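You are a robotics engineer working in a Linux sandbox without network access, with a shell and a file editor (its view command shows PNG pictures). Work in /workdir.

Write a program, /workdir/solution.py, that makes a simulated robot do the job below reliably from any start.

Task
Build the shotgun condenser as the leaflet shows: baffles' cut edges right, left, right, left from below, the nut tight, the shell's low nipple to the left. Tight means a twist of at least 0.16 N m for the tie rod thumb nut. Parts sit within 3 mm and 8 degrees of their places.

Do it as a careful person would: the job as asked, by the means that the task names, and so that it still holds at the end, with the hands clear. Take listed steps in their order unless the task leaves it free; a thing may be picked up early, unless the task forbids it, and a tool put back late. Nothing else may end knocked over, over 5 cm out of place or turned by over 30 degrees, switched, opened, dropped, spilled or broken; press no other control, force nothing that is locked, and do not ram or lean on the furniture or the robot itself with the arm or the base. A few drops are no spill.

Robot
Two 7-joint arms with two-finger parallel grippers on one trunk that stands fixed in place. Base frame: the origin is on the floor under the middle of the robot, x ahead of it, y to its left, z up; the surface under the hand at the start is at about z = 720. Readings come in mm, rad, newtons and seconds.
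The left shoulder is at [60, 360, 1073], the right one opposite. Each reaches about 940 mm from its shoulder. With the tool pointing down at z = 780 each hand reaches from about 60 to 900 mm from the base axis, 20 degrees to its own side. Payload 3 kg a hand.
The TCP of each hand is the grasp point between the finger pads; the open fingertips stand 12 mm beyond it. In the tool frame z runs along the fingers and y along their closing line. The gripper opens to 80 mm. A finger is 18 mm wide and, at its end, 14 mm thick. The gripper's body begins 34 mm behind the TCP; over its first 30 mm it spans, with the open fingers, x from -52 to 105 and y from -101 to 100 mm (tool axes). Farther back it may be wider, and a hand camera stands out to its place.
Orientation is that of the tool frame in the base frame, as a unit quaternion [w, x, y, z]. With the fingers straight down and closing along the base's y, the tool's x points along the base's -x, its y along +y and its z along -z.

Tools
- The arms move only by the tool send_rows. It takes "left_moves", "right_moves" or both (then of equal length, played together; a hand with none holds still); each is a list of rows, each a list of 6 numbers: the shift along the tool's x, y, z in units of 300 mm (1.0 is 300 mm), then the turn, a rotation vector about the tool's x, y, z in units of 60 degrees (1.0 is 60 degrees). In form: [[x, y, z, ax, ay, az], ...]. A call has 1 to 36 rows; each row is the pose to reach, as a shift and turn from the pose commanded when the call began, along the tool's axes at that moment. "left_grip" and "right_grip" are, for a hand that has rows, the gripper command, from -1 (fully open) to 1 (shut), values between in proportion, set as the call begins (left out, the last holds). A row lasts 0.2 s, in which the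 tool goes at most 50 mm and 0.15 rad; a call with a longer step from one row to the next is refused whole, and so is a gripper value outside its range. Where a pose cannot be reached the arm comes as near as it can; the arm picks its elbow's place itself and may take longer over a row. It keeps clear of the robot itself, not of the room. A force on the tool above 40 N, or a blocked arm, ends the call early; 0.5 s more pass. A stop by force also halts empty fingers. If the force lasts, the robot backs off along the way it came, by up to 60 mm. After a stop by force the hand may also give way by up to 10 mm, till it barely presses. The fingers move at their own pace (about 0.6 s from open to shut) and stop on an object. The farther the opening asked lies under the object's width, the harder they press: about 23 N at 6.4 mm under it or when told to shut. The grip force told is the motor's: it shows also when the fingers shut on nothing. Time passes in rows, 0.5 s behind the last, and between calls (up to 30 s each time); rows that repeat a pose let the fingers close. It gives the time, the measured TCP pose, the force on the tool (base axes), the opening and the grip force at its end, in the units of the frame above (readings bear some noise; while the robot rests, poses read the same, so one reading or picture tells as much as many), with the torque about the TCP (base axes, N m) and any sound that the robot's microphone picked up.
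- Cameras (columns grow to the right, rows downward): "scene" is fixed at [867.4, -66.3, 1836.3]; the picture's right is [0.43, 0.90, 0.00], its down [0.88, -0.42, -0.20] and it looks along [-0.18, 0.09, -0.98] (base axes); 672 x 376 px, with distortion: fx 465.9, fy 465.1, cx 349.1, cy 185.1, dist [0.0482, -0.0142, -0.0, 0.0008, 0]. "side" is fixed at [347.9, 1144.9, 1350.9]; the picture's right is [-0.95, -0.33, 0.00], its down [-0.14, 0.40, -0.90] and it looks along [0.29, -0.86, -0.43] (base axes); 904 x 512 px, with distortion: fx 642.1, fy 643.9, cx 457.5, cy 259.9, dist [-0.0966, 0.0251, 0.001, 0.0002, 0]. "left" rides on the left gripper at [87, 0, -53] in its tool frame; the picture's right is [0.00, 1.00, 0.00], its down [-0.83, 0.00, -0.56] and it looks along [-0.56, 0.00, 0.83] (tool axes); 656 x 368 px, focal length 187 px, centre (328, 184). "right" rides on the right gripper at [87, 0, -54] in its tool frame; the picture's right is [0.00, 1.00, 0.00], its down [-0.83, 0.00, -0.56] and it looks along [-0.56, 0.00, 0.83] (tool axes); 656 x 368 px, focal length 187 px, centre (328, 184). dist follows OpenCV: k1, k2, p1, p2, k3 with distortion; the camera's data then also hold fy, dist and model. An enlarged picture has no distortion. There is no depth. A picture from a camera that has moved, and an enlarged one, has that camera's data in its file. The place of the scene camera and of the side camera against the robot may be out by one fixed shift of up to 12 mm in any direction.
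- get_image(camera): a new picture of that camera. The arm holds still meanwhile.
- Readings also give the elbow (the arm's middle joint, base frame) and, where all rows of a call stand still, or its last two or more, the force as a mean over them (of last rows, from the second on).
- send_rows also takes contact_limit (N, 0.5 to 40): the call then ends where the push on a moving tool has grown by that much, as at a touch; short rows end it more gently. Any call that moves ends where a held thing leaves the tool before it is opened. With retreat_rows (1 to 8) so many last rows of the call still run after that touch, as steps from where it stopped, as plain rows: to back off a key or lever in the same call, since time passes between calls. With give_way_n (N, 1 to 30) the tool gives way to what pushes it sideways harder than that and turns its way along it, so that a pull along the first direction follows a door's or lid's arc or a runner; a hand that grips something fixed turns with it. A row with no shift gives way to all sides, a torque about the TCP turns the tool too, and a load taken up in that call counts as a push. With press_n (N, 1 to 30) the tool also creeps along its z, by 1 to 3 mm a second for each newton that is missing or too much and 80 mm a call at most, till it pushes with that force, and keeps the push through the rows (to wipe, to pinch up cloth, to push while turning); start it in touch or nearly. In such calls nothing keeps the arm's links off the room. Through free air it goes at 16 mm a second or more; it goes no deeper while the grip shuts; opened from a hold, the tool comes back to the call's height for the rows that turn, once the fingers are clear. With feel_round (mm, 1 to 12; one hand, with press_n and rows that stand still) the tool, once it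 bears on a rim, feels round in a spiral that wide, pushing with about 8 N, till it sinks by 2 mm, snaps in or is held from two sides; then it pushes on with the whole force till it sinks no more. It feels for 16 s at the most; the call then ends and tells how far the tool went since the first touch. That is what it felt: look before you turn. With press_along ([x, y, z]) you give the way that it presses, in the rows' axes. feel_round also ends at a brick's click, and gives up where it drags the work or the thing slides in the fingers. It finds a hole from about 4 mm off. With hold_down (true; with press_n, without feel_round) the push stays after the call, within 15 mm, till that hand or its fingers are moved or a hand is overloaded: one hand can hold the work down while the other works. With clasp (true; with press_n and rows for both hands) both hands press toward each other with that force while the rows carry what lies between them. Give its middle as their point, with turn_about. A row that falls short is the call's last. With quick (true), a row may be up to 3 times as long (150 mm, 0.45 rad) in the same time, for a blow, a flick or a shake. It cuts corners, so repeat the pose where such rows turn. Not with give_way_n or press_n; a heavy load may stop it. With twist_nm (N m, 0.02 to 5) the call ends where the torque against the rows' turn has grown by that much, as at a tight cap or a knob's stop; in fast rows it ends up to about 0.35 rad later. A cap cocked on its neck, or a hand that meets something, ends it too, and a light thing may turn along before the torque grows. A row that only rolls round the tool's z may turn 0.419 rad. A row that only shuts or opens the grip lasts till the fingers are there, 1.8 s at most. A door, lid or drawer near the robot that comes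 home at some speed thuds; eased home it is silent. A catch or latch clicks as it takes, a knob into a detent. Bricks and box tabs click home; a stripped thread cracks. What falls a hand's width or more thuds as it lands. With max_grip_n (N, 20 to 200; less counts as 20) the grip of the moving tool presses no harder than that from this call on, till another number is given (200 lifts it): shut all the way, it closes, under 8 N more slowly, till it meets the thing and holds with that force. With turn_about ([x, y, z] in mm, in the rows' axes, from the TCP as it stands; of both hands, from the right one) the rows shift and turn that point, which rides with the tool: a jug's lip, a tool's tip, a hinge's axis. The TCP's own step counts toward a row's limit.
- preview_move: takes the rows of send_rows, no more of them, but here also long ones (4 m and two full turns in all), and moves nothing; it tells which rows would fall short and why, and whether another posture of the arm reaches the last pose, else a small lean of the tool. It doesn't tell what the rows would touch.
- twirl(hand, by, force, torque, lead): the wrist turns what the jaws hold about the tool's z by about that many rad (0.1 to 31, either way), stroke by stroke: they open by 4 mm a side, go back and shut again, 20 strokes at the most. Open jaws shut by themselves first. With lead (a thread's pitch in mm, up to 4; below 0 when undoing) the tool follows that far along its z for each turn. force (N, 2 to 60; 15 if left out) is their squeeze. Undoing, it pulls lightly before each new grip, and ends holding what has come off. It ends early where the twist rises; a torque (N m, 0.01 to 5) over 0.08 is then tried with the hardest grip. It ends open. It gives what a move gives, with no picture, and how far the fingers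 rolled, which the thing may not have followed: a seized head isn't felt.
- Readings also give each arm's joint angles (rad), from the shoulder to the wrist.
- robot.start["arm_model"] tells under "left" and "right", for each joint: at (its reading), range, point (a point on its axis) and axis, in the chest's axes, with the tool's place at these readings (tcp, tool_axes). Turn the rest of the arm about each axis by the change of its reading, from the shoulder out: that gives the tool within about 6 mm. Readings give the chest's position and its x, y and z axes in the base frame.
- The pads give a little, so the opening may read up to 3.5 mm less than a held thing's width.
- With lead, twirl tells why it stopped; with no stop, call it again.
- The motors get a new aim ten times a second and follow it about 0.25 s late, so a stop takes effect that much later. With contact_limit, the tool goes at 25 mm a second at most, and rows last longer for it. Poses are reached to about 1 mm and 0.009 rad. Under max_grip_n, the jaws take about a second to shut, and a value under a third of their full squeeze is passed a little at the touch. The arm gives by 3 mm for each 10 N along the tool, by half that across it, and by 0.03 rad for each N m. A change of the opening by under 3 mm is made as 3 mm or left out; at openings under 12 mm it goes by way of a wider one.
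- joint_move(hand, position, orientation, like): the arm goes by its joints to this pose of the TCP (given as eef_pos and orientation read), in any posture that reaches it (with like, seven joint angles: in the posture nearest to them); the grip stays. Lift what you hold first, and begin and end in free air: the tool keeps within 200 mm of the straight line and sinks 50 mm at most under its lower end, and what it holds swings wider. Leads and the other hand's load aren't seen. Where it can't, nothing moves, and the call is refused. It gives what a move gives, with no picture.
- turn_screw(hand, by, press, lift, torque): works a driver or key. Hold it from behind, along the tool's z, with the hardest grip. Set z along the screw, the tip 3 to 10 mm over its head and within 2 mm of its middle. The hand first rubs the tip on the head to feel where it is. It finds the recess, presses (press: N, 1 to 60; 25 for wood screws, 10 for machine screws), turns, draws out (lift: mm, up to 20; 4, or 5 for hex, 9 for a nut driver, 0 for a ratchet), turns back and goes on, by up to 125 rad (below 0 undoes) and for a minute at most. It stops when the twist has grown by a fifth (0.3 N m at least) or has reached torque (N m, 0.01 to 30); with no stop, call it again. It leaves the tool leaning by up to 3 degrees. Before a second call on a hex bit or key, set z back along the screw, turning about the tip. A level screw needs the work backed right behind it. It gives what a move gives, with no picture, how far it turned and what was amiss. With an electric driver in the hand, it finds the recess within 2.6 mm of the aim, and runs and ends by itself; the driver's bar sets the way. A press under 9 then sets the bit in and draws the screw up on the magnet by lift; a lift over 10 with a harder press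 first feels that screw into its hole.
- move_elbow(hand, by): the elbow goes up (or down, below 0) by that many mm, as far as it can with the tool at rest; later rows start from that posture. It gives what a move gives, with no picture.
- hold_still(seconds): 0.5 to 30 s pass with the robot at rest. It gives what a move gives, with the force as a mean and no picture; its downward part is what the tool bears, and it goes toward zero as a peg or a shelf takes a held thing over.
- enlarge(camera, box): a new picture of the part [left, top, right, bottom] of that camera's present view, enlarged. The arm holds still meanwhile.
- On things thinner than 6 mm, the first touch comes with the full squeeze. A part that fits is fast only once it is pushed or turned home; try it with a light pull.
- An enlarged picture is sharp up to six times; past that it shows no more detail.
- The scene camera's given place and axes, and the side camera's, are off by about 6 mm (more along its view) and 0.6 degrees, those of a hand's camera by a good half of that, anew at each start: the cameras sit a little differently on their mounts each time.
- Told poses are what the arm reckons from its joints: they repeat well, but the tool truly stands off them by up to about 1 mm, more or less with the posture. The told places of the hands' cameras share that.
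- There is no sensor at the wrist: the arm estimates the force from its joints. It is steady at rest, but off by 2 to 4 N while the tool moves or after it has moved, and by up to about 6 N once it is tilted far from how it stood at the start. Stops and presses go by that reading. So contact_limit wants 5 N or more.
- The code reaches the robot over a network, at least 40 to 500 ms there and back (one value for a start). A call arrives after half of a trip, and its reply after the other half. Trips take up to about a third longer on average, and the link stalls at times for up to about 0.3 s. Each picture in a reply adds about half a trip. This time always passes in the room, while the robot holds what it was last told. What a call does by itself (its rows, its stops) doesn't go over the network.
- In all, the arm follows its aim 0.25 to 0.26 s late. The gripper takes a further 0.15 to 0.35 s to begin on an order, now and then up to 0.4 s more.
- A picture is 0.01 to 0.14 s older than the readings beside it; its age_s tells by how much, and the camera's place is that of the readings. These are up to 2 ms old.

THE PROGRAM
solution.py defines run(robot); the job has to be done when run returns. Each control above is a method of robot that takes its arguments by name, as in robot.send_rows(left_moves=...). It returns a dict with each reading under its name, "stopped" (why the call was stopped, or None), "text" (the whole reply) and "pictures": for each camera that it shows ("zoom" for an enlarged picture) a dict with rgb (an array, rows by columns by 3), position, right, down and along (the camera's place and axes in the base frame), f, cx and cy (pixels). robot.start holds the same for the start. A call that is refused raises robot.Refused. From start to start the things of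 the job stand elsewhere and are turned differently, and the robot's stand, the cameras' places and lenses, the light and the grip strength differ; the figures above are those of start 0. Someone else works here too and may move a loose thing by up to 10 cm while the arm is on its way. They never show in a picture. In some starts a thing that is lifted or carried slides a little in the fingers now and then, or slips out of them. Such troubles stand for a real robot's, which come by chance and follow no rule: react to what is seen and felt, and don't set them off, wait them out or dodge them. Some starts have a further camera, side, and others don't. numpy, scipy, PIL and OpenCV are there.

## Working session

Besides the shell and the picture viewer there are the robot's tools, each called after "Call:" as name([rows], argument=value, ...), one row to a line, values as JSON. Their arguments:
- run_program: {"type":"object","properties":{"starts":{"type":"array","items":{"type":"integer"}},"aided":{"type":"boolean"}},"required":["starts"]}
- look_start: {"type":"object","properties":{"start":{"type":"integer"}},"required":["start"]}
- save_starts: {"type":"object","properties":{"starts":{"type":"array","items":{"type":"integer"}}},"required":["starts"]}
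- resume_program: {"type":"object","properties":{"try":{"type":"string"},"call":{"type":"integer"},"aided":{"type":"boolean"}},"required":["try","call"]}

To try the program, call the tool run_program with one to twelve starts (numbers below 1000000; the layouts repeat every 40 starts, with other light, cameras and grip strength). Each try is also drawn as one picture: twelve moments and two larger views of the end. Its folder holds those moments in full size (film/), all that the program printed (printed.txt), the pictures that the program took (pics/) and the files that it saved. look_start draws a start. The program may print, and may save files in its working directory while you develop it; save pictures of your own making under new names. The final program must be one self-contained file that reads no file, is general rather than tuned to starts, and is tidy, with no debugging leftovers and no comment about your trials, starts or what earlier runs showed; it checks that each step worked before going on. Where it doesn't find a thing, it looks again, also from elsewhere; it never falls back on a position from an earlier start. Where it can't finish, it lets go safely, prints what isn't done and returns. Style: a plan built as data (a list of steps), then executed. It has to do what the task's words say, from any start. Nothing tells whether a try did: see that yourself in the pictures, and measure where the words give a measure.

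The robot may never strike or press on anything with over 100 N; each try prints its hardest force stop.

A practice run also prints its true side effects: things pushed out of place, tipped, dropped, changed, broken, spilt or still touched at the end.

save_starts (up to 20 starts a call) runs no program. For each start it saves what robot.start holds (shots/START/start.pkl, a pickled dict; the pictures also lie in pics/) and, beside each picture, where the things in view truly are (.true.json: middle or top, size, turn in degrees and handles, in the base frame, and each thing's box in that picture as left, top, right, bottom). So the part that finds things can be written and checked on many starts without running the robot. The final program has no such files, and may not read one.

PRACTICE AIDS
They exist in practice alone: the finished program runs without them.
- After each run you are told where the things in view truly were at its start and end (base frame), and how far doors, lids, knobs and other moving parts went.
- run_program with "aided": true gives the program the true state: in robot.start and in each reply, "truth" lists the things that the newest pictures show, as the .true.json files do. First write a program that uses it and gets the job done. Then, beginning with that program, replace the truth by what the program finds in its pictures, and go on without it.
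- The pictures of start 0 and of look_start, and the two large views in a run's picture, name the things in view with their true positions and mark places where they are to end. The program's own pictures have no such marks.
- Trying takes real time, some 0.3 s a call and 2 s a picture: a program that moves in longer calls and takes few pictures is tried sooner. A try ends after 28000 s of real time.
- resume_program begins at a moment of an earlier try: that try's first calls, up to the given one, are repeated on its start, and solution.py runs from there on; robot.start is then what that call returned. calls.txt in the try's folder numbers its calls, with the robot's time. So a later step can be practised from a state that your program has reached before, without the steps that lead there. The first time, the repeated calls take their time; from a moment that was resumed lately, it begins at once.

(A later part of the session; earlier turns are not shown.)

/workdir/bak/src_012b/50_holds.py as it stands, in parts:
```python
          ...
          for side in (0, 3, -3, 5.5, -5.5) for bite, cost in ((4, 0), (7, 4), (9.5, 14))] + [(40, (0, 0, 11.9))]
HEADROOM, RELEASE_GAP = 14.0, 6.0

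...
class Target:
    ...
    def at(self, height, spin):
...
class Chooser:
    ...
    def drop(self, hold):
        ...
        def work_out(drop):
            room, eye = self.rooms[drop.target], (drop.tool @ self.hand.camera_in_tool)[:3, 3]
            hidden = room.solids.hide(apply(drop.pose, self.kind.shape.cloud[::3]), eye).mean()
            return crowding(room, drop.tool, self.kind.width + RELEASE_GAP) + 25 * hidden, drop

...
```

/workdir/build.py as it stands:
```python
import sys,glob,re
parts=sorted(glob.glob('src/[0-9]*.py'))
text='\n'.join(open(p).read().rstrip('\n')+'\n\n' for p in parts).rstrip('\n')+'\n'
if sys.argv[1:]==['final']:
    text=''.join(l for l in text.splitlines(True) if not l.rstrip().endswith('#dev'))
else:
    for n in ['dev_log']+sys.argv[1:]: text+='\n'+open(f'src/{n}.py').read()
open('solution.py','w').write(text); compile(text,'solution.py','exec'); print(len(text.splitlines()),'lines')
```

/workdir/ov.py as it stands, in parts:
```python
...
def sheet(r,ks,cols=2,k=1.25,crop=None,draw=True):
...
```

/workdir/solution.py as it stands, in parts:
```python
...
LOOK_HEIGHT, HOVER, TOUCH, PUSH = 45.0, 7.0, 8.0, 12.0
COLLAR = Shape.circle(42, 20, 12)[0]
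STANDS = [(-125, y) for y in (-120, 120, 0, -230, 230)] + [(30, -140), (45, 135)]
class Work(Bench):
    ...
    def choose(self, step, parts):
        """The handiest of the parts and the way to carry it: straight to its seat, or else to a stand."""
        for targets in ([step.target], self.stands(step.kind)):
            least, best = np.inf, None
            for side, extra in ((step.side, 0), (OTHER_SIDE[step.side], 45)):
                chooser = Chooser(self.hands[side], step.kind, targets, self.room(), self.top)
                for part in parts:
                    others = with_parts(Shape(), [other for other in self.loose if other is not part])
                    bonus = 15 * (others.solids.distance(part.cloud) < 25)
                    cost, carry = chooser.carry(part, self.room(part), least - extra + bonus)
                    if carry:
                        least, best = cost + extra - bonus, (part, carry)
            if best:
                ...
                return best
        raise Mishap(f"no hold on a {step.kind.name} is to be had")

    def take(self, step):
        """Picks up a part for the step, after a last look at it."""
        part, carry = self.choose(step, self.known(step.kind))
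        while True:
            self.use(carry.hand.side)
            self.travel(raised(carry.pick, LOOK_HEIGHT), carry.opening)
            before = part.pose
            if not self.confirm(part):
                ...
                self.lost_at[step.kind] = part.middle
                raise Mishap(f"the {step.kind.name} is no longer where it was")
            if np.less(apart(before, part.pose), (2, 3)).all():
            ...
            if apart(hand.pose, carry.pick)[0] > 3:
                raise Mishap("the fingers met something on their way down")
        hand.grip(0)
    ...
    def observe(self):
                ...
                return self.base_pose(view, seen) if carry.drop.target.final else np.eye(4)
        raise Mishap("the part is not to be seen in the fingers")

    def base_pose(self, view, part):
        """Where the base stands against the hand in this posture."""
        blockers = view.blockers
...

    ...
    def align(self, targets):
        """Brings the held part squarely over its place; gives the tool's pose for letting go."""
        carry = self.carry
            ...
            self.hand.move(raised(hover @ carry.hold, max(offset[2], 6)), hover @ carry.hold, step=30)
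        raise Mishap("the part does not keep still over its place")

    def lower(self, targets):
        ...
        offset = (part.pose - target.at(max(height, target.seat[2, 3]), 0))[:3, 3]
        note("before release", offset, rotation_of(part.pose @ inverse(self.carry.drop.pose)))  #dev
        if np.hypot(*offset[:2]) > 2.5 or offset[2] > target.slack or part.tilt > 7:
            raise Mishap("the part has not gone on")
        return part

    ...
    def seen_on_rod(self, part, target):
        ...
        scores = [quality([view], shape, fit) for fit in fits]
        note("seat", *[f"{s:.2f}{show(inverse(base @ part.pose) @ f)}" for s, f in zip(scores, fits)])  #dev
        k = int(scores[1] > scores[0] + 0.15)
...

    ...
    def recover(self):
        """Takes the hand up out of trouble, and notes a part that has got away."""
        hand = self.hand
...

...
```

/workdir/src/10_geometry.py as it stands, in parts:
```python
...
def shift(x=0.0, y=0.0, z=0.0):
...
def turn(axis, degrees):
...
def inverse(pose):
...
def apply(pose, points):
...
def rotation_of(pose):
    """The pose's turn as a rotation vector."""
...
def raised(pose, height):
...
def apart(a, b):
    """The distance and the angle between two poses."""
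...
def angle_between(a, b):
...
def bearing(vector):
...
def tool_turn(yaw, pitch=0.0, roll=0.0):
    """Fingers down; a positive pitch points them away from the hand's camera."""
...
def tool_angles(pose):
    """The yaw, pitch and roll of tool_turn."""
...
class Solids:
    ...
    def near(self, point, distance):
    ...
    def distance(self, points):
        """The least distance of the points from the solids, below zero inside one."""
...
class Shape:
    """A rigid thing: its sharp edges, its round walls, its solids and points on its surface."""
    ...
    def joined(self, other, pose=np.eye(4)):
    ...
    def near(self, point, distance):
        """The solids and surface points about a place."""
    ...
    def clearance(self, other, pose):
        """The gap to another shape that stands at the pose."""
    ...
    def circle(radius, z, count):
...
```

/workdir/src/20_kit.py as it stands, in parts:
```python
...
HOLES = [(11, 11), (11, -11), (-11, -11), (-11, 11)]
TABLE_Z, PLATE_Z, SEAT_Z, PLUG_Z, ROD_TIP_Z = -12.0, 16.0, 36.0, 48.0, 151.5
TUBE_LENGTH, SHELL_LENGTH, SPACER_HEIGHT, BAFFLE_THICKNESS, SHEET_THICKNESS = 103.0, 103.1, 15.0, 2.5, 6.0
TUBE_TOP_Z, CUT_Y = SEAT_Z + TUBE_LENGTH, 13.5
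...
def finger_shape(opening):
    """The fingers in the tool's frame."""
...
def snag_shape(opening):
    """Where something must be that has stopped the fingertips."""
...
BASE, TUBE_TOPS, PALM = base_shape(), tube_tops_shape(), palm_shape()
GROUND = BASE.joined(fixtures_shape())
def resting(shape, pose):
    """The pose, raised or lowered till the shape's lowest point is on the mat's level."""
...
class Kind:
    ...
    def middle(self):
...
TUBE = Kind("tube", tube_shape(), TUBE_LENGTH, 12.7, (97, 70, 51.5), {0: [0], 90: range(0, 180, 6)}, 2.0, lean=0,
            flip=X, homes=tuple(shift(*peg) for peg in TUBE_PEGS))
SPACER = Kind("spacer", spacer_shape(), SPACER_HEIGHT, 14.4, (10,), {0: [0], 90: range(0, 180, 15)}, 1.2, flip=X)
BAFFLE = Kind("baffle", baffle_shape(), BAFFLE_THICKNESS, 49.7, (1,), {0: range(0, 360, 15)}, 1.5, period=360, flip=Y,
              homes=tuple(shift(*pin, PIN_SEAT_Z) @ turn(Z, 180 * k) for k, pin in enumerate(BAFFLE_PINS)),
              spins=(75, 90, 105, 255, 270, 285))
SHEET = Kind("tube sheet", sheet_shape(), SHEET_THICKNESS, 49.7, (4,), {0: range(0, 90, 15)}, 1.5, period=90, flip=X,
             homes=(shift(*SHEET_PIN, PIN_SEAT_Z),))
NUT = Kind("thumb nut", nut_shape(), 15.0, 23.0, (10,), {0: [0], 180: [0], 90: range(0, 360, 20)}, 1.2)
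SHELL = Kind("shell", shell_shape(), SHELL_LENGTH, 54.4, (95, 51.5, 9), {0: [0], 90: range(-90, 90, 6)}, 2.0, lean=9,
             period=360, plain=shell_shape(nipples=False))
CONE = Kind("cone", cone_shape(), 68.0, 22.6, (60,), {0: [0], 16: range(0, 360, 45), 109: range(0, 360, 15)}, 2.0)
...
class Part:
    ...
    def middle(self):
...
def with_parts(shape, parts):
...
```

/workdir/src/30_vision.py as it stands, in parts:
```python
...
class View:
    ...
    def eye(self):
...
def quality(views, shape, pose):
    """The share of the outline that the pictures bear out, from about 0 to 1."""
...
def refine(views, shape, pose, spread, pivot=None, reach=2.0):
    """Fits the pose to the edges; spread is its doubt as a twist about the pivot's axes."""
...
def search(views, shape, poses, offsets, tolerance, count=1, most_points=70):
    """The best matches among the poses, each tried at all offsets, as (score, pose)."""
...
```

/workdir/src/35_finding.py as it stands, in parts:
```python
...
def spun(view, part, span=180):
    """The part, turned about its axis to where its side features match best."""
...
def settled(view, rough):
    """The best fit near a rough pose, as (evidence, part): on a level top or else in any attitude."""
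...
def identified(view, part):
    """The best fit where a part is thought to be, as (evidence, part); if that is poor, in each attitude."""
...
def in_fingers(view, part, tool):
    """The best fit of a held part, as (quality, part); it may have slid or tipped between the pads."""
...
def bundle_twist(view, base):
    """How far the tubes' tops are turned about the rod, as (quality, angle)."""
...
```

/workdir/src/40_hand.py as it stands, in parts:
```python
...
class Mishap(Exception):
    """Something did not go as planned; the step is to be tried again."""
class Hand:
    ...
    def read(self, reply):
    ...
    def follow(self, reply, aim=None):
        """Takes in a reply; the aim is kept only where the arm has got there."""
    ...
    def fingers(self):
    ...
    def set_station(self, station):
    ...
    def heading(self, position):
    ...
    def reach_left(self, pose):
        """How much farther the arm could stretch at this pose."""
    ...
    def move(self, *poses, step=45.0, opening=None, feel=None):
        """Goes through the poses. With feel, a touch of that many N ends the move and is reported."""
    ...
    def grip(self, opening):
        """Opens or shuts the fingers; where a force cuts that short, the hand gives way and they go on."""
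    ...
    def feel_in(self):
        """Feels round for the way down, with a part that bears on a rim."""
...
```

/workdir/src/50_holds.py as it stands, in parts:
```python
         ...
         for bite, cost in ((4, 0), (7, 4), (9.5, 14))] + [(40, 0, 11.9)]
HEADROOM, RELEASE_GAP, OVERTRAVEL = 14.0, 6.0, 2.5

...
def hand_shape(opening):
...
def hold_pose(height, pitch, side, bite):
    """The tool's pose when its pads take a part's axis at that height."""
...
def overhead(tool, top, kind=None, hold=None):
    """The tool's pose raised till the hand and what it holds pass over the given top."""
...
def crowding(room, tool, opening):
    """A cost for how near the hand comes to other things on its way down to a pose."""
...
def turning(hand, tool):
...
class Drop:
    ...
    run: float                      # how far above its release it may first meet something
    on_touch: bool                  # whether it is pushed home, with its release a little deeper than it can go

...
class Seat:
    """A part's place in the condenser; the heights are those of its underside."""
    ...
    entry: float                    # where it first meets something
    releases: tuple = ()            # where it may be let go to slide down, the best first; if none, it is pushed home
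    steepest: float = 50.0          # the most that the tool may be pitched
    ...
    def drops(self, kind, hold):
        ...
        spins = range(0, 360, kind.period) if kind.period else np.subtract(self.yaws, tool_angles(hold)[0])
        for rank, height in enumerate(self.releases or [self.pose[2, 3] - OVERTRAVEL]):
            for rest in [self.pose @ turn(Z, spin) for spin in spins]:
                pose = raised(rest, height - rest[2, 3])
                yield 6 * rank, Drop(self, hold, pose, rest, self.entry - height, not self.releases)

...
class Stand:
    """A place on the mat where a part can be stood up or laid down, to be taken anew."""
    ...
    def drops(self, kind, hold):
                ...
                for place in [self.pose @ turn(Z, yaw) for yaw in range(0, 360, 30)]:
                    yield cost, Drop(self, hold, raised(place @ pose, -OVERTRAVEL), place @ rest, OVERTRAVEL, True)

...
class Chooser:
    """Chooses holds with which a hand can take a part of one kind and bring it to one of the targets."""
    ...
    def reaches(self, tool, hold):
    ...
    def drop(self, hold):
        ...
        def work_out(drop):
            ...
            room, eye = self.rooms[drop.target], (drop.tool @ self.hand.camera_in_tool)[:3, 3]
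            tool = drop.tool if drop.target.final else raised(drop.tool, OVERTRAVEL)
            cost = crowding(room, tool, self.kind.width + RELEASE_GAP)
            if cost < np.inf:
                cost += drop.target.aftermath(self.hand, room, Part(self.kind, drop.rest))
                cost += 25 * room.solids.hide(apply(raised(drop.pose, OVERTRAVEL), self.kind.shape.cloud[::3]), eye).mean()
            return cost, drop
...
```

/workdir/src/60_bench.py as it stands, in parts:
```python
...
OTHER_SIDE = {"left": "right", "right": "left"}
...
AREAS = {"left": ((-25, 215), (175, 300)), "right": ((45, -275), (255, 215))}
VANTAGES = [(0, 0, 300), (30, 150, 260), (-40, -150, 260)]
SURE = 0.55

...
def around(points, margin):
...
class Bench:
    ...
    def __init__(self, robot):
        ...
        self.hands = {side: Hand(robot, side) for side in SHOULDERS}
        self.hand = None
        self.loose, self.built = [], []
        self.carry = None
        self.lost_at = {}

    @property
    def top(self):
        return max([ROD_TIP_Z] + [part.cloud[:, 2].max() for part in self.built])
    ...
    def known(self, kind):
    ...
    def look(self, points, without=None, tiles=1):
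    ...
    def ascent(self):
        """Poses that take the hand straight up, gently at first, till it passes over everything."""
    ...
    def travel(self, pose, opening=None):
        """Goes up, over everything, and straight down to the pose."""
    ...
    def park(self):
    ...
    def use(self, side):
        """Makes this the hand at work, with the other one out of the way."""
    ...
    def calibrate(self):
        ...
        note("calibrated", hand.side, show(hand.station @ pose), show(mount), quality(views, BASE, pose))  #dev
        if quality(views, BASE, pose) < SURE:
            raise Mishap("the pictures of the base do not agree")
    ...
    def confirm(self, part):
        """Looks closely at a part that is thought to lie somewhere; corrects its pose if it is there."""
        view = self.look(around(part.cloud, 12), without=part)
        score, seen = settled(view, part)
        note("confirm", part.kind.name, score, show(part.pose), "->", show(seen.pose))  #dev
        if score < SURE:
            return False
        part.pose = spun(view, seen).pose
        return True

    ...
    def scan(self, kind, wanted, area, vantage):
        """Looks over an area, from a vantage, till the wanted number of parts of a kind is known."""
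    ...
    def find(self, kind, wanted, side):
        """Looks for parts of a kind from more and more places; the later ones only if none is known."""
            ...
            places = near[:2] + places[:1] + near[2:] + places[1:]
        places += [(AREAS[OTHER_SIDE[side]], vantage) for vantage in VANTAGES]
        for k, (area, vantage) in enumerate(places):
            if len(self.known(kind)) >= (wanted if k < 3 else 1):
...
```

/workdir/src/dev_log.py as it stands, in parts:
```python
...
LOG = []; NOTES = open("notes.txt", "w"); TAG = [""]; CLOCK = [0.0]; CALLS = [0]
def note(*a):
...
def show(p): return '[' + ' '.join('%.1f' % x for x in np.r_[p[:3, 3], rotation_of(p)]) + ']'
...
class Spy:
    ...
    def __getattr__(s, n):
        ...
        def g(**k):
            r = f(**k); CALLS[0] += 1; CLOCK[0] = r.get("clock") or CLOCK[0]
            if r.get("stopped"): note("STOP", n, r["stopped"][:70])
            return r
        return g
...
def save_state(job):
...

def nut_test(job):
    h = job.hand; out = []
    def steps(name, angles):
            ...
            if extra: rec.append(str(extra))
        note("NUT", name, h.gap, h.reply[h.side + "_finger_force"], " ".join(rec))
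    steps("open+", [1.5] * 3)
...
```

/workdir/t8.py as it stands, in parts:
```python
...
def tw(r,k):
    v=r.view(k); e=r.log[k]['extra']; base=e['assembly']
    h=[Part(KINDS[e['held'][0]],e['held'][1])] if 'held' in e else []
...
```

```bash
cd /workdir && cat > ed.py <<'EOF'
def sub(path, old, new, count=1):
    path='src/'+path if not path.startswith('src/') else path
    t=open(path).read()
    assert old in t, (path, old)
    open(path,'w').write(t.replace(old,new,count))
def between(path, a, b, new):
    path='src/'+path if not path.startswith('src/') else path
    t=open(path).read()
    i=t.index(a); j=t.index(b,i) if b else len(t)
    open(path,'w').write(t[:i]+new+t[j:])
EOF
python3 - <<'EOF'
from ed import *
H='50_holds.py'
sub(H,"HEADROOM, RELEASE_GAP, OVERTRAVEL = 14.0, 6.0, 2.5","HEADROOM, RELEASE_GAP = 14.0, 6.0")
sub(H,"# whether it is pushed home, with its release a little deeper than it can go","# whether it is pushed down till it bears")
sub(H,"releases: tuple = ()            # where it may be let go to slide down, the best first; if none, it is pushed home","releases: tuple                 # where it may be let go, the best first; from above its seat it slides down")
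sub(H,"enumerate(self.releases or [self.pose[2, 3] - OVERTRAVEL])","enumerate(self.releases)")
sub(H,"self.entry - height, not self.releases)","self.entry - height, height <= rest[2, 3])")
sub(H,"raised(place @ pose, -OVERTRAVEL), place @ rest, OVERTRAVEL, True)","place @ pose, place @ rest, 0.0, True)")
sub(H,'''            tool = drop.tool if drop.target.final else raised(drop.tool, OVERTRAVEL)
            cost = crowding(room, tool, self.kind.width + RELEASE_GAP)''','''            cost = crowding(room, drop.tool, self.kind.width + RELEASE_GAP)''')
sub(H,"apply(raised(drop.pose, OVERTRAVEL), self.kind","apply(drop.pose, self.kind")

B='60_bench.py'
sub(B,'''VANTAGES = [(0, 0, 300), (30, 150, 260), (-40, -150, 260)]
SURE = 0.55''','''OUTSKIRTS = [((-60, 0), (180, 150)), ((240, 0), (130, 150)), ((0, 560), (240, 110)), ((45, -580), (280, 110))]
VANTAGES = [(0, 0, 300), (30, 150, 260), (-40, -150, 260)]
SURE = 0.6''')
sub(B,'''        score, seen = settled(view, part)
''','''        score, seen = identified(view, part)
''')
sub(B,'''        part.pose = spun(view, seen).pose
''','''        part.pose = seen.pose
''')
sub(B,'''        if quality(views, BASE, pose) < SURE:''','''        if quality(views, BASE, pose) < 0.5:''')
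sub(B,'''        places += [(AREAS[OTHER_SIDE[side]], vantage) for vantage in VANTAGES]
''','''        places += [(area, vantage) for vantage in VANTAGES for area in OUTSKIRTS + [AREAS[OTHER_SIDE[side]]]]
''')
sub(B,'''        self.hand = None
        self.loose, self.built = [], []
        self.carry = None
        self.lost_at = {}
''','''        self.hand = None
        self.loose, self.built = [], []
        self.carry = None           # the part in the fingers
        self.released = None        # a part let go over its seat, and not yet seen there
        self.lost_at = {}           # for each kind, where a part of it went missing
        self.snags = Shape()        # unseen things that the fingers have met
''')
EOF
cat > src/70_work.py <<'EOF'
# ---------------------------------------------------------------- taking parts and putting them on

LOOK_HEIGHT, HOVER, OVERTRAVEL, TOUCH, PUSH = 45.0, 7.0, 2.5, 8.0, 12.0
COLLAR = Shape.circle(42, 20, 12)[0]
FREE_PLACES = [(-125, y) for y in (-120, 120, 0, -230, 230)] + [(30, -140), (45, 135)]
UPRIGHT_STANDS, LYING_STANDS = ([Stand(shift(*place), lying) for place in FREE_PLACES] for lying in (False, True))


class Work(Bench):
    """The handling of single parts."""

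    def choose(self, step, parts):
        """The handiest of the parts and the way to carry it: to its seat, or else to where it can be taken better."""
        for targets in ([step.seat], UPRIGHT_STANDS, LYING_STANDS, []):
            least, best = np.inf, None
            for side, extra in ((step.side, 0), (OTHER_SIDE[step.side], 45)):
                chooser = Chooser(self.hands[side], step.kind, targets, self.room(), self.top)
                for part in parts:
                    if targets is LYING_STANDS and part.tilt < 45:
                        continue
                    others = with_parts(Shape(), [other for other in self.loose if other is not part])
                    bonus = 15 * (others.solids.distance(part.cloud) < 25)
                    way = chooser.carry if targets else chooser.grab
                    cost, carry = way(part, self.room(part).joined(self.snags), least - extra + bonus)
                    if carry:
                        least, best = cost + extra - bonus, (part, carry)
            if best:
                note_choice(least, *best)  #dev
                return best
        self.snags = Shape()
        raise Mishap(f"no hold on a {step.kind.name} is to be had")

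    def take(self, step):
        """Picks up a part for the step, after a last look at it."""
        on_rod = [part for part in self.known(step.kind) if np.hypot(*part.middle[:2]) < 20]
        part, carry = self.choose(step, on_rod or self.known(step.kind))
        for _ in range(4):
            self.use(carry.hand.side)
            self.travel(raised(carry.pick, LOOK_HEIGHT), carry.opening)
            before = part.pose
            if not on_rod and not self.confirm(part):
                self.loose.remove(part)
                self.lost_at[step.kind] = part.middle
                raise Mishap(f"the {step.kind.name} is no longer where it was")
            if np.less(apart(before, part.pose), (2, 3)).all():
                carry.part.pose = part.pose @ inverse(before) @ carry.part.pose
                return self.close_on(part, carry)
            part, carry = self.choose(step, [part])
            way_left = apart(raised(carry.pick, LOOK_HEIGHT), self.hand.pose)
            if carry.hand is self.hand and np.less(way_left, (25, 10)).all():
                return self.close_on(part, carry)
        raise Mishap(f"the pictures of the {step.kind.name} do not agree")

    def close_on(self, part, carry):
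        """Goes down around the part and shuts the fingers; for a thin part, the tips feel for the ground."""
        hand, pick = self.hand, carry.pick
        thin = part.kind is BAFFLE and GROUND.solids.distance(apply(pick, finger_shape(round(carry.opening)).cloud)) < 2
        heights = (LOOK_HEIGHT - 5, 4, 3, 2, 1, 0, -1, -2, -3, -4) if thin else (LOOK_HEIGHT - 5, 4, 0)
        touched = hand.move(*[raised(pick, h) for h in heights], opening=carry.opening, feel=TOUCH)
        if thin and touched: note("floor", (hand.pose - pick)[2, 3], hand.reply[hand.side + "_force"])  #dev
        if touched and (hand.pose - pick)[2, 3] > (1.8 if thin else 3):
            self.snags = self.snags.joined(snag_shape(carry.opening), hand.pose)
            raise Mishap("the fingers met something on their way down")
        hand.grip(0)
        note("gap", hand.gap, hand.reply[hand.side + "_finger_force"])  #dev
        if hand.gap < 1.5:
            hand.grip(carry.opening)
            raise Mishap("the fingers closed on nothing")
        if not -3.6 < hand.gap - part.kind.width < 1.5:
            carry.drop = None
        self.loose.remove(part)
        self.carry, self.snags = carry, Shape()

    @property
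    def held(self):
        return Part(self.carry.part.kind, self.hand.pose @ inverse(self.carry.hold))

    def observe(self):
        """Sees the held part, and over a seat the base with it; corrects the hold and gives the base's pose."""
        carry, target = self.carry, self.carry.drop.target
        for margin in (5, 40):
            points = around(self.held.cloud, margin)
            view = self.look(np.concatenate([points, COLLAR]) if target.final else points, tiles=3)
            score, seen = in_fingers(view, self.held, self.hand.pose)
            LOG[-1]["extra"].update(held=(seen.kind.name, seen.pose), prior=self.held.pose)  #dev
            if score > 0.42:
                break
        else:
            raise Mishap("the part is not to be seen in the fingers")
        carry.hold = inverse(seen.pose) @ self.hand.pose
        if not target.final:
            return np.eye(4)
        base = self.base_pose(view, seen)
        if target.over_tubes and seen.pose[2, 3] > TUBE_TOP_Z + 5:
            view.blockers = seen.kind.shape.solids.at(seen.pose) + self.hand.fingers
            score, angle = bundle_twist(view, base)
            note("twist", score, angle)  #dev
            if score > 0.35:
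                carry.twist = angle if abs(angle) > 2.5 else 0.0
        return base

    def base_pose(self, view, part):
        """Where the base stands against the hand in this posture."""
        blockers = view.blockers
        view.blockers = with_parts(Shape(), self.loose + self.built + [part]).solids + self.hand.fingers
        pose = refine([view], BASE, np.eye(4), (0.7, 0.7, 0.5, 0.07, 0.07, 0.15), shift(z=PLUG_Z), 2.0)
        note("base", quality([view], BASE, pose), (apply(pose, 140 * Z) - 140 * Z), rotation_of(pose))  #dev
        LOG[-1]["extra"]["assembly"] = pose  #dev
        view.blockers = blockers
        return pose

    def replan(self, seat):
        """Chooses anew how to let go, for the hold as it now is."""
        carry = self.carry
        for targets in ([seat], UPRIGHT_STANDS, LYING_STANDS):
            carry.drop = Chooser(self.hand, carry.part.kind, targets, self.room(), self.top).drop(carry.hold)[1]
            if carry.drop:
                note("replan", tool_angles(carry.drop.tool), show(carry.drop.pose), carry.drop.target.final)  #dev
                return self.travel(self.overhead(carry.drop.tool))
        raise Mishap("the part cannot be put down well as it is held")

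    def align(self, seat):
        """Brings the held part squarely over its place; gives the tool's pose for letting go."""
        carry = self.carry
        self.travel(self.overhead(carry.drop.pose @ carry.hold))
        for _ in range(10):
            base, drop, held = self.observe(), carry.drop, self.held
            play = drop.target.play
            if np.greater(apart(drop.hold, carry.hold), (3 * play, 4 + play)).any():
                self.replan(seat)
                continue
            goal = base @ turn(Z, carry.twist * drop.target.over_tubes) @ drop.pose
            hover = raised(goal, drop.run + HOVER)
            offset = (held.pose - hover)[:3, 3]
            note("miss", offset, rotation_of(held.pose @ inverse(hover)))  #dev
            if np.hypot(*offset[:2]) < 1.5 * play and -3 < offset[2] < 10 and apart(held.pose, hover)[1] < 1.5 * play:
                return goal @ carry.hold
            self.hand.move(raised(hover @ carry.hold, max(offset[2], 6)), hover @ carry.hold, step=30)
        raise Mishap("the part does not keep still over its place")

    def lower(self, seat):
        """Lowers the held part onto its place, and sees that it has got there."""
        hand, carry, release = self.hand, self.carry, self.align(seat)
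        drop = carry.drop
        depth = OVERTRAVEL * drop.on_touch
        heights = [*np.arange(drop.run + HOVER - 2, -depth, -2.0), -depth]
        hand.move(*[raised(release, h) for h in heights], step=5, feel=PUSH)
        note("lowered", hand.pose[2, 3] - release[2, 3], hand.reply[hand.side + "_force"])  #dev
        if drop.on_touch and drop.target.final and (hand.pose - release)[2, 3] > 2.5:
            hand.feel_in()
        if carry.twist and drop.target.over_tubes and (hand.pose - release)[2, 3] < 2.5:
            hand.move(*[turn(Z, -carry.twist * share) @ hand.pose for share in (0.25, 0.5, 0.75, 1)])
        pose = inverse(self.observe()) @ self.held.pose
        offset, play = (pose - drop.pose)[:3, 3], drop.target.play
        note("before release", offset, rotation_of(pose @ inverse(drop.pose)))  #dev
        if np.hypot(*offset[:2]) > 2.5 * play or offset[2] > 3 * play or angle_between(pose[:3, 2], drop.pose[:3, 2]) > 7:
            raise Mishap("the part has not gone on")

    def let_go(self):
        """Opens the fingers and rises."""
        hand, drop, kind = self.hand, self.carry.drop, self.carry.part.kind
        hand.grip(kind.width + RELEASE_GAP)
        self.carry = None
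        if drop.target.final:
            self.released = Part(kind, drop.rest)
        else:
            self.loose.append(Part(kind, drop.rest))
        self.rise()

    def rise(self):
        self.hand.move(*[raised(self.hand.pose, h) for h in (3, 8, 16, 25)])

    def seen_on_rod(self, part, highest):
        """Where between its seat and the given height the part is seen, as (quality, pose)."""
        shape, way = part.kind.shape, highest - part.pose[2, 3]
        view = self.look(np.concatenate([around(part.cloud, 5), around(part.cloud + way * Z, 5), COLLAR]), part, tiles=3)
        base = self.base_pose(view, part)
        poses = [base @ raised(part.pose, h) for h in np.arange(-3, way + 3)]
        best = search([view], shape, poses, np.zeros((1, 3)), 0.6, most_points=999)[0][1]
        spread = (0.4, 0.4, 1.5, 1.5, 1.5, 3)
        fits = [refine([view], shape, pose, spread, reach=1.5) for pose in (base @ part.pose, best)]
        scores = [quality([view], shape, fit) for fit in fits]
        note("seat", *[f"{s:.2f}{show(inverse(base @ part.pose) @ f)}" for s, f in zip(scores, fits)])  #dev
        k = int(scores[1] > scores[0] + 0.15)
        LOG[-1]["extra"].update(held=(part.kind.name, fits[k]), prior=base @ part.pose)  #dev
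        return scores[k], inverse(base) @ fits[k]

    def inspect(self, part, highest):
        """The best sight of a part that should be on its seat, from more sides if need be, as (quality, pose)."""
        above = self.overhead(shift(z=ROD_TIP_Z) @ tool_turn(90 * round(tool_angles(self.hand.pose)[0] / 90), 8))
        others = [turn(Z, swing) @ above for swing in (90, -90, 180, 0)]
        sights = [self.seen_on_rod(part, highest)]
        for pose in [pose for pose in others if self.hand.reaches(pose)][:2]:
            if sights[-1][0] > 0.45 and np.less(apart(sights[-1][1], part.pose), SEAT_TOLERANCE).all():
                return sights[-1]
            self.travel(pose)
            sights.append(self.seen_on_rod(part, highest))
        return max(sights, key=lambda sight: sight[0])

    def check_seat(self, seat):
        """Tells whether the part that was let go has come to its seat; if not, it is loose again."""
        part = self.released
        score, pose = self.inspect(part, max(seat.releases))
        self.released = None
        stuck = (pose - part.pose)[2, 3] > SEAT_TOLERANCE[0]
        if score < 0.3:
            self.lost_at[part.kind] = part.middle
            raise Mishap(f"the {part.kind.name} is not on its seat")
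        if stuck and score > 0.45 and pose[2, 3] + part.kind.grips[0] > ROD_TIP_Z - 36:
            self.loose.append(Part(part.kind, pose))
            raise Mishap(f"the {part.kind.name} has stuck above its seat")
        if stuck: note("SEAT DOUBT")  #dev
        self.built.append(part)
        return True

    def set_aside(self):
        """Puts the held part down by feel on a free place of the mat, however it hangs in the fingers."""
        hand, room, held = self.hand, self.room(), self.held
        self.hand.move(*self.ascent())
        outline = hand_shape(round(hand.gap + 12)).joined(held.kind.shape, inverse(self.carry.hold))

        def down_at(place, swing):
            tool = shift(*place) @ turn(Z, swing) @ shift(*-held.middle) @ hand.pose
            return resting(outline, tool)

        def merit(tool):
            reached = hand.reaches(tool) and hand.reaches(self.overhead(tool))
            return 100 * reached + min(room.clearance(outline, raised(tool, 12)), 11) - turning(hand, tool) / 10

        tool = max([down_at(place, swing) for place in FREE_PLACES for swing in range(0, 360, 45)], key=merit)
        self.travel(raised(tool, 60))
        hand.move(raised(tool, 12), *[raised(tool, h) for h in range(10, -20, -2)], feel=TOUCH)
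        self.lost_at[held.kind] = self.held.middle
        hand.grip(hand.gap + 12)
        self.carry = None
        self.rise()

    def recover(self):
        """Takes the hand up out of trouble, and notes a part that has got away."""
        hand, carry = self.hand, self.carry
        if carry:
            hand.grip(0)
            carry.mishaps += 1
            if hand.gap < 1.5:
                if carry.drop and carry.drop.target.final and np.hypot(*self.held.middle[:2]) < 25:
                    self.released = Part(carry.part.kind, carry.drop.rest)
                else:
                    self.lost_at[carry.part.kind] = self.held.middle
                self.carry = None
            elif carry.mishaps > 2 or abs(hand.gap - carry.part.kind.width) > 4:
                carry.drop = None
        hand.move(*self.ascent())
EOF
sed -i 's/^COLLAR = Shape.circle(42, 20, 12)\[0\]$/SEAT_TOLERANCE = (2.2, 5.0)\nCOLLAR = Shape.circle(42, 20, 12)[0]/' src/70_work.py
cat > src/80_plan.py <<'EOF'
# ---------------------------------------------------------------- the plan

ATTEMPTS = 12
CONE_OVERLAP = 15.8
THREAD_PITCH, THREAD_RUN, NUT_TORQUE = 0.8, 5.5, 0.25


@dataclass(eq=False)
class Step:
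    name: str
    action: str
    side: str
    kind: Kind = None
    seat: Seat = None


def build_plan():
    """The leaflet's steps, in its order."""
    plan = [Step("look over the right side", "survey", "right"), Step("look over the left side", "survey", "left")]
    for k, hole in enumerate(HOLES, 1):
        seat = Seat(shift(*hole, SEAT_Z), PLUG_Z, (SEAT_Z, SEAT_Z + 3, SEAT_Z + 6), steepest=90)
        plan.append(Step(f"tube {k}", "fit", "left", TUBE, seat))
    height = PLUG_Z
    for k, cut in enumerate(("right", "left", "right", "left", None), 1):
        releases = (ROD_TIP_Z - 11, ROD_TIP_Z - 8, ROD_TIP_Z - 6)
        seat = Seat(shift(z=height), ROD_TIP_Z, releases, yaws=(0, 90, 180, 270))
        plan.append(Step(f"spacer {k}", "fit", "left", SPACER, seat))
        height += SPACER_HEIGHT
        if cut:
            pose = shift(z=height) @ turn(Z, 0 if cut == "left" else 180)
            seat = Seat(pose, ROD_TIP_Z, (TUBE_TOP_Z - 14, TUBE_TOP_Z - 9), over_tubes=True)
            plan.append(Step(f"baffle {k}, cut edge {cut}", "fit", "left", BAFFLE, seat))
            height += BAFFLE_THICKNESS
    plan.append(Step("tube sheet", "fit", "right", SHEET, Seat(shift(z=height), ROD_TIP_Z, (height,), over_tubes=True)))
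    height += SHEET_THICKNESS
    start = height + THREAD_RUN
    plan.append(Step("thumb nut on the rod", "fit", "right", NUT, Seat(shift(z=start - 0.3), ROD_TIP_Z, (start,))))
    plan.append(Step("thumb nut tight", "tighten", "right", seat=Seat(shift(z=height), ROD_TIP_Z, (start,))))
    seat = Seat(shift(z=SEAT_Z), ROD_TIP_Z - 9, (SEAT_Z,), steepest=28)
    plan.append(Step("shell, low nipple left", "fit", "right", SHELL, seat))
    height = SEAT_Z + SHELL_LENGTH - CONE_OVERLAP
    plan.append(Step("cone", "fit", "right", CONE, Seat(shift(z=height), ROD_TIP_Z, (height,), steepest=28)))
    return plan


class Job(Work):
    """Carries out a plan. Each action tells whether its step is done."""

    def __init__(self, robot, plan):
        super().__init__(robot)
        self.to_do = list(plan)
        self.troubled = False

    def needed(self, kind):
        return sum(step.kind is kind for step in self.to_do)

    def survey(self, step):
        self.use(step.side)
        kinds = {later.kind for later in self.to_do if later.kind and later.side == step.side}
        for kind in sorted(kinds, key=lambda kind: (-len(kind.homes), -kind.height)):
            self.scan(kind, self.needed(kind), AREAS[step.side], VANTAGES[0])
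        return True

    def fit(self, step):
        if not self.carry and not self.released:
            if step.kind in self.lost_at or not self.known(step.kind):
                self.find(step.kind, self.needed(step.kind), step.side)
            self.take(step)
            inject(self, step)  #dev
        if self.carry and self.carry.drop:
            self.lower(step.seat)
            self.let_go()
        elif self.carry:
            self.set_aside()
        return self.released is not None and self.check_seat(step.seat)

    def over_nut(self, side):
        """Takes a hand over the nut, as upright as its reach allows; gives the tool's turn."""
        for lean, hand in itertools.product(range(7), (self.hands[side], self.hands[OTHER_SIDE[side]])):
            attitude = tool_turn(hand.heading(np.zeros(3)), lean)
            above = self.overhead(shift(z=ROD_TIP_Z) @ attitude)
            if hand.reaches(above):
                self.use(hand.side)
                self.travel(above, NUT.width + 12)
                return attitude
        raise Mishap("the nut is out of reach")

    def tighten(self, step):
        """Runs the nut down its thread till the twist rises, and sees that it bears on the tube sheet."""
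        nut, highest = self.built[-1], max(step.seat.releases)
        attitude, hand = self.over_nut(step.side), self.hand
        nut.pose = step.seat.pose
        view = self.look(np.concatenate([around(nut.cloud, 12), COLLAR]), nut, tiles=3)
        tool = self.base_pose(view, nut) @ raised(nut.pose, THREAD_RUN + NUT.grips[0]) @ attitude @ shift(z=-7)
        if hand.move(raised(tool, 16), raised(tool, 4), tool, feel=TOUCH):
            raise Mishap("the fingers met something on their way down")
        for _ in range(5):
            hand.follow(self.robot.twirl(hand=hand.side, by=31, force=15, torque=NUT_TORQUE, lead=THREAD_PITCH))
            note("twirl", show(hand.pose), hand.gap, told(hand.reply))  #dev
            if hand.reply["stopped"]:
                break
        nut_test(self, nut)  #dev
        hand.grip(NUT.width + 12)
        self.rise()
        score, pose = self.inspect(nut, highest)
        if score < 0.3 or (pose - nut.pose)[2, 3] > 1.2:
            raise Mishap("the nut is not down on the tube sheet")
        return True

    def withdraw(self, step):
        """Puts down whatever is still held and takes the hand away."""
        if self.carry:
            self.set_aside()
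        self.park()
        return True

    def perform(self, step):
        """Tries a step till it is done, or too often."""
        for _ in range(ATTEMPTS):
            try:
                if self.troubled:
                    self.recover()
                    self.troubled = False
                if getattr(self, step.action)(step):
                    return True
            except (Mishap, self.robot.Refused) as mishap:
                print(f"{step.name}: {mishap}")
                note("MISHAP", mishap)  #dev
                self.troubled = True
        return False


def run(robot):
    robot = Spy(robot)  #dev
    job = Job(robot, build_plan())
    prepare(job)  #dev
    while job.to_do:
        note("STEP", job.to_do[0].name); TAG[0] = job.to_do[0].name; save_state(job)  #dev
        if not job.perform(job.to_do[0]):
            break
        job.to_do.pop(0)
    job.perform(Step("hands clear", "withdraw", job.hand.side))
    print("Not done: " + ", ".join(step.name for step in job.to_do) if job.to_do else "Done.")
EOF
python3 - <<'EOF'
from ed import *
between('dev_log.py','def nut_test(job):',None,'''def told(r): return [l for l in r["text"].splitlines() if not l.startswith(("left", "right", "chest", "clock", "stops so far"))]
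def note_choice(cost, part, c):
    d = c.drop
    note("choose", cost, c.hand.side, show(part.pose), "pick", tool_angles(c.pick).round(), "hold", c.hold[:3, 3].round(1), round(tool_angles(c.hold)[1]), "open", c.opening,
         *(("drop", tool_angles(d.tool).round(), d.pose[:3, 3].round(1), "seat" if d.target.final else "lying" if d.target.lying else "upright", round(angle_between(d.pose[:3, 2], Z))) if d else ("GRAB",)))
def prepare(job): pass
def inject(job, step): pass
def nut_test(job, nut): pass
''')
sub('dev_log.py','''            r = f(**k); CALLS[0] += 1; CLOCK[0] = r.get("clock") or CLOCK[0]
''','''            r = f(**k); CALLS[0] += 1; CLOCK[0] = r.get("clock") or CLOCK[0]
            if "sound" in r.get("text", ""): note("SOUND", [l for l in r["text"].splitlines() if "sound" in l])
''')
EOF
python3 build.py
cat > t4.py <<'EOF'
from dev import *
import dev
class R: pass
rob=R(); rob.start=pickle.load(open('shots/1/start.pkl','rb'))
dev.note=lambda *a:None; dev.note_choice=lambda *a:None
def job(B,upto):
    J=Job(rob,build_plan())
    for h in J.hands.values(): h.set_station(shift(*B,732))
    for s in J.to_do:
        if s.name.startswith(upto): return J,s
        if s.kind: J.built.append(Part(s.kind,s.seat.pose))
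def lying(kind,x,y,yaw,z=-12,tilt=90,spin=0):
    p=turn(Z,yaw)@turn(Y,tilt)@turn(Z,spin)@shift(*-kind.middle); return Part(kind,shift(x,y,z)@resting(kind.shape,p))
def test(B,name,part,others=()):
    J,s=job(B,name); out=[f"{B} {name} {part.middle.round().tolist()} tilt {part.tilt:.0f} yaw {bearing(part.pose[:2,2]):.0f}"]
    for k in range(5):
        J.loose=[part,*others]; t=time.time()
        try: p,c=J.choose(s,[part])
        except Mishap as m: out.append('   '+str(m)); break
        d=c.drop
        out.append(f"   {c.hand.side} pick {tool_angles(c.pick).round()} hold {tool_angles(c.hold)[1]:.0f} {c.hold[:3,3].round()} open {c.opening:.0f} "+(f"drop {tool_angles(d.tool).round()} at {d.pose[:3,3].round()} tilt {angle_between(d.pose[:3,2],Z):.0f} {'seat' if d.target.final else 'stand'}" if d else 'GRAB')+f" {time.time()-t:.1f}s")
        if not d or d.target.final: break
        part=Part(part.kind,d.rest)
    return '\n'.join(out)
def go(cases):
    from multiprocessing import Pool
    for l in Pool(2).imap(_t,cases): print(l,flush=True)
def _t(c): return test(c[0],c[1],lying(globals()[c[2]],*c[3]))
if __name__=='__main__':
    C=[]
    for B,x,y,yaw in(((635,-45),238,-224,2),((685,-95),232,-225,18),((585,-95),231,-302,-5),((785,5),235,-250,0)): C.append((B,'shell','SHELL',(x,y,yaw)))
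    for B,x,y in(((635,-45),25,436),((635,-45),-71,429.6),((735,55),75,429.6),((735,-95),-6,441),((735,-45),-90,439)): C.append((B,'spacer 5','SPACER',(x,y,90)))
    for B in((635,-45),(785,5)):
        for yaw in(0,90): C.append((B,'tube 2','TUBE',(-130,200,yaw,0)))
    C+=[((735,-95),'cone','CONE',(163,-308,0,-12,16)),((735,-95),'cone','CONE',(0,-358,0,0,109)),((635,-45),'cone','CONE',(0,-358,140,0,109)),
        ((635,-45),'baffle 2','BAFFLE',(-50,120,30,0,0)),((635,-45),'baffle 2','BAFFLE',(22,135,180,0,22)),((635,-45),'tube sheet','SHEET',(-110,-130,30,0,0)),
        ((635,-45),'thumb nut','NUT',(-100,-130,30,0,90)),((635,-45),'thumb nut','NUT',(-100,-130,30,0,180)),((735,-95),'tube 1','TUBE',(80,360,0,0,0))]
    go(C)
EOF
time python3 t4.py
```

```text
1749 lines
(635, -45) shell [238.0, -224.0, 15.0] tilt 90 yaw 2
   right pick [ 2.  8. -0.] hold 98 [-4.  0. 51.] open 66 drop [-0.  8.  0.] at [-177. -230.   27.] tilt 90 stand 0.6s
   right pick [ -0. -45.   0.] hold 45 [-3.  0. 98.] open 66 drop [30. 45.  0.] at [-125.   -0.    0.] tilt 0 stand 3.3s
   right pick [30.  0.  0.] hold -0 [ 0.  0. 99.] open 66 drop [-0. -0.  0.] at [ 0.  0. 36.] tilt 0 seat 1.9s
(685, -95) shell [232.0, -225.0, 15.0] tilt 90 yaw 18
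   right pick [18.  8. -0.] hold 98 [-4.  0.  8.] open 66 drop [-0.  8.  0.] at [-177. -230.   27.] tilt 90 stand 0.3s
   right pick [ -0. -45.   0.] hold 45 [-3.  0. 98.] open 66 drop [30. 45.  0.] at [-125.   -0.    0.] tilt 0 stand 3.4s
   right pick [30.  0.  0.] hold -0 [ 0.  0. 99.] open 66 drop [-0. -0.  0.] at [ 0.  0. 36.] tilt 0 seat 1.7s
(585, -95) shell [231.0, -302.0, 15.0] tilt 90 yaw -5
   right pick [-5. -0. -0.] hold 90 [-4.  0. 52.] open 66 drop [-0. -0.  0.] at [-177. -230.   27.] tilt 90 stand 0.2s
   right pick [ -0. -45.   0.] hold 45 [-3.  0. 98.] open 66 drop [30. 45.  0.] at [-125.   -0.    0.] tilt 0 stand 3.3s
   right pick [30.  0.  0.] hold -0 [ 0.  0. 99.] open 66 drop [-0. -0.  0.] at [ 0.  0. 36.] tilt 0 seat 1.9s
(785, 5) shell [235.0, -250.0, 15.0] tilt 90 yaw 0
   no hold on a shell is to be had
(635, -45) spacer 5 [25.0, 436.0, -5.0] tilt 90 yaw 90
   left pick [ 90. -45.  -0.] hold 45 [-11.   0.  13.] open 26 drop [-0. 45.  0.] at [ -0.  -0. 146.] tilt 0 seat 0.5s
(635, -45) spacer 5 [-71.0, 430.0, -5.0] tilt 90 yaw 90
   left pick [ 90. -45.  -0.] hold 45 [-9.  0. 15.] open 26 drop [-0. 45.  0.] at [ -0.  -0. 144.] tilt 0 seat 0.4s
(735, 55) spacer 5 [75.0, 430.0, -5.0] tilt 90 yaw 90
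   left pick [-90.  28.   0.] hold -62 [-11.   0.  16.] open 26 drop [ -0. -44.   0.] at [-123.  230.    2.] tilt 18 stand 0.6s
   left pick [-15.   0.   0.] hold -0 [ 0.  0. 17.] open 26 drop [-0. -0.  0.] at [  0.   0. 140.] tilt 0 seat 1.0s
(735, -95) spacer 5 [-6.0, 441.0, -5.0] tilt 90 yaw 90
   left pick [ 90. -45.  -0.] hold 45 [-11.   0.  13.] open 26 drop [-0. 45.  0.] at [ -0.  -0. 146.] tilt 0 seat 0.5s
(735, -45) spacer 5 [-90.0, 439.0, -5.0] tilt 90 yaw 90
   left pick [ 90. -45.  -0.] hold 45 [-11.   0.  13.] open 26 drop [-0. 45.  0.] at [ -0.  -0. 146.] tilt 0 seat 0.5s
(635, -45) tube 2 [-130.0, 200.0, 6.0] tilt 90 yaw 0
   left pick [-180.  -45.   -0.] hold 45 [ -3.   0. 104.] open 25 drop [-60.  45.   0.] at [ 11. -11.  42.] tilt 0 seat 4.1s
(635, -45) tube 2 [-130.0, 200.0, 6.0] tilt 90 yaw 90
   right pick [90. 28.  0.] hold -62 [-11.   0.  97.] open 25 drop [-45. -62.   0.] at [ 11. -11.  36.] tilt 0 seat 1.4s
(785, 5) tube 2 [-130.0, 200.0, 6.0] tilt 90 yaw 0
   left pick [-180.  -45.   -0.] hold 45 [ -3.   0. 104.] open 25 drop [-60.  45.   0.] at [ 11. -11.  42.] tilt 0 seat 2.9s
(785, 5) tube 2 [-130.0, 200.0, 6.0] tilt 90 yaw 90
   left pick [-90. -45.  -0.] hold 45 [-11.   0. 100.] open 25 drop [-30.  45.   0.] at [-125.    0.    0.] tilt 0 stand 1.8s
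   left pick [-30.  16.   0.] hold 16 [  4.   0. 102.] open 25 drop [-45.  16.   0.] at [ 11. -11.  36.] tilt 0 seat 3.0s
(735, -95) cone [163.0, -308.0, 29.0] tilt 16 yaw 0
   right pick [-0. 20. -0.] hold 36 [-2.  0. 63.] open 35 drop [ 0. 36.  0.] at [-125. -230.   -0.] tilt 0 stand 1.0s
   right pick [ 0. -0.  0.] hold -0 [ 0.  0. 64.] open 35 drop [15. -0.  0.] at [  0.   0. 123.] tilt 0 seat 1.5s
(735, -95) cone [0.0, -358.0, 22.0] tilt 109 yaw 0
   right pick [ 0. -2. -0.] hold 107 [-4.  0. 59.] open 35 drop [ 0. -2.  0.] at [-157. -230.   33.] tilt 109 stand 0.2s
   right pick [  0. -47.   0.] hold 62 [-6.  0. 63.] open 35 drop [30. 53. -0.] at [-130.   -3.    4.] tilt 9 stand 1.8s
   right pick [30. -0. -0.] hold -0 [ 0.  0. 64.] open 35 drop [15. -0.  0.] at [  0.   0. 123.] tilt 0 seat 1.5s
(635, -45) cone [0.0, -358.0, 22.0] tilt 109 yaw 140
   right pick [140. -47.  -0.] hold 62 [-6.  0. 63.] open 35 drop [30. 53. -0.] at [-130.   -3.    4.] tilt 9 stand 0.8s
   right pick [30. -0. -0.] hold -0 [ 0.  0. 64.] open 35 drop [30. -0.  0.] at [  0.   0. 123.] tilt 0 seat 1.0s
(635, -45) baffle 2 [-50.0, 120.0, 1.0] tilt 0 yaw 0
   left pick [-45.  -0.   0.] hold -0 [ 0.  0. 13.] open 62 drop [-75.  -0.   0.] at [  0.   0. 125.] tilt 0 seat 0.4s
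(635, -45) baffle 2 [22.0, 135.0, 10.0] tilt 22 yaw 180
   left pick [-0. -0.  0.] hold -22 [-1. -6.  4.] open 50 GRAB 0.9s
(635, -45) tube sheet [-110.0, -130.0, 3.0] tilt 0 yaw 0
   right pick [45. -0.  0.] hold -0 [ 0.  0. 14.] open 62 drop [15. -0.  0.] at [  0.   0. 133.] tilt 0 seat 2.8s
(635, -45) thumb nut [-100.0, -130.0, 12.0] tilt 90 yaw 30
   right pick [-150.   20.    0.] hold -70 [-6.  0. 15.] open 35 drop [150. -52.  -0.] at [-127.  231.    2.] tilt 18 stand 2.0s
   right pick [45.  0. -0.] hold -0 [ 0.  0. 17.] open 35 drop [30. -0.  0.] at [  0.   0. 144.] tilt 0 seat 0.9s
(635, -45) thumb nut [-100.0, -130.0, 8.0] tilt 180 yaw 30
   right pick [15. 35.  0.] hold -145 [ 1.  0. -1.] open 35 drop [-90. -37.   0.] at [-125. -237.   15.] tilt 108 stand 2.7s
   right pick [ 90. -45.  -0.] hold 45 [ 7.  2. 13.] open 35 drop [30. 45. -0.] at [ -0.  -0. 144.] tilt 0 seat 0.3s
(735, -95) tube 1 [80.0, 360.0, 52.0] tilt 0 yaw 0
   left pick [ 60. -16.   0.] hold -16 [  1.   1. 101.] open 25 drop [-150.  -16.   -0.] at [11. 11. 36.] tilt 0 seat 2.2s
real	0m27.530s
user	0m49.653s
sys	0m4.141s
```

```bash
cd /workdir && cat > t10.py <<'EOF'
from t4 import *
J,s=job((735,-95),'tube 1'); part=Part(TUBE,shift(80,360,0)); J.loose=[part]
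h=J.hands['left']; C=Chooser(h,TUBE,[s.seat],J.room(),J.top)
for p in (0,8,16,-8,-16,26):
    hold=hold_pose(97,p,0,4); c,d=C.drop(hold)
    print(p,c,d and tool_angles(d.tool))
    t=shift(11,11,36)@turn(Z,-34)@hold
    print('   ',h.reach_left(t),h.reach_left(overhead(t,J.top,TUBE,hold)),crowding(J.room().near(np.zeros(3),330),t,18.7))
EOF
python3 t10.py
```

```text
0 inf None
    -10.154872832313117 -22.08979116913133 inf
8 inf None
    18.264167042842473 8.454648274904457 inf
16 15.019241524857076 [30. 16.  0.]
    43.95037561751292 37.20731270526119 inf
-8 inf None
    -40.47981256442574 -53.6554687147991 inf
-16 9.794394838779287 [-150.  -16.    0.]
    -71.93641133596259 -85.54450617296231 inf
26 15.020869510963314 [30. 26.  0.]
    70.92241026598379 69.35985118656527 inf
```

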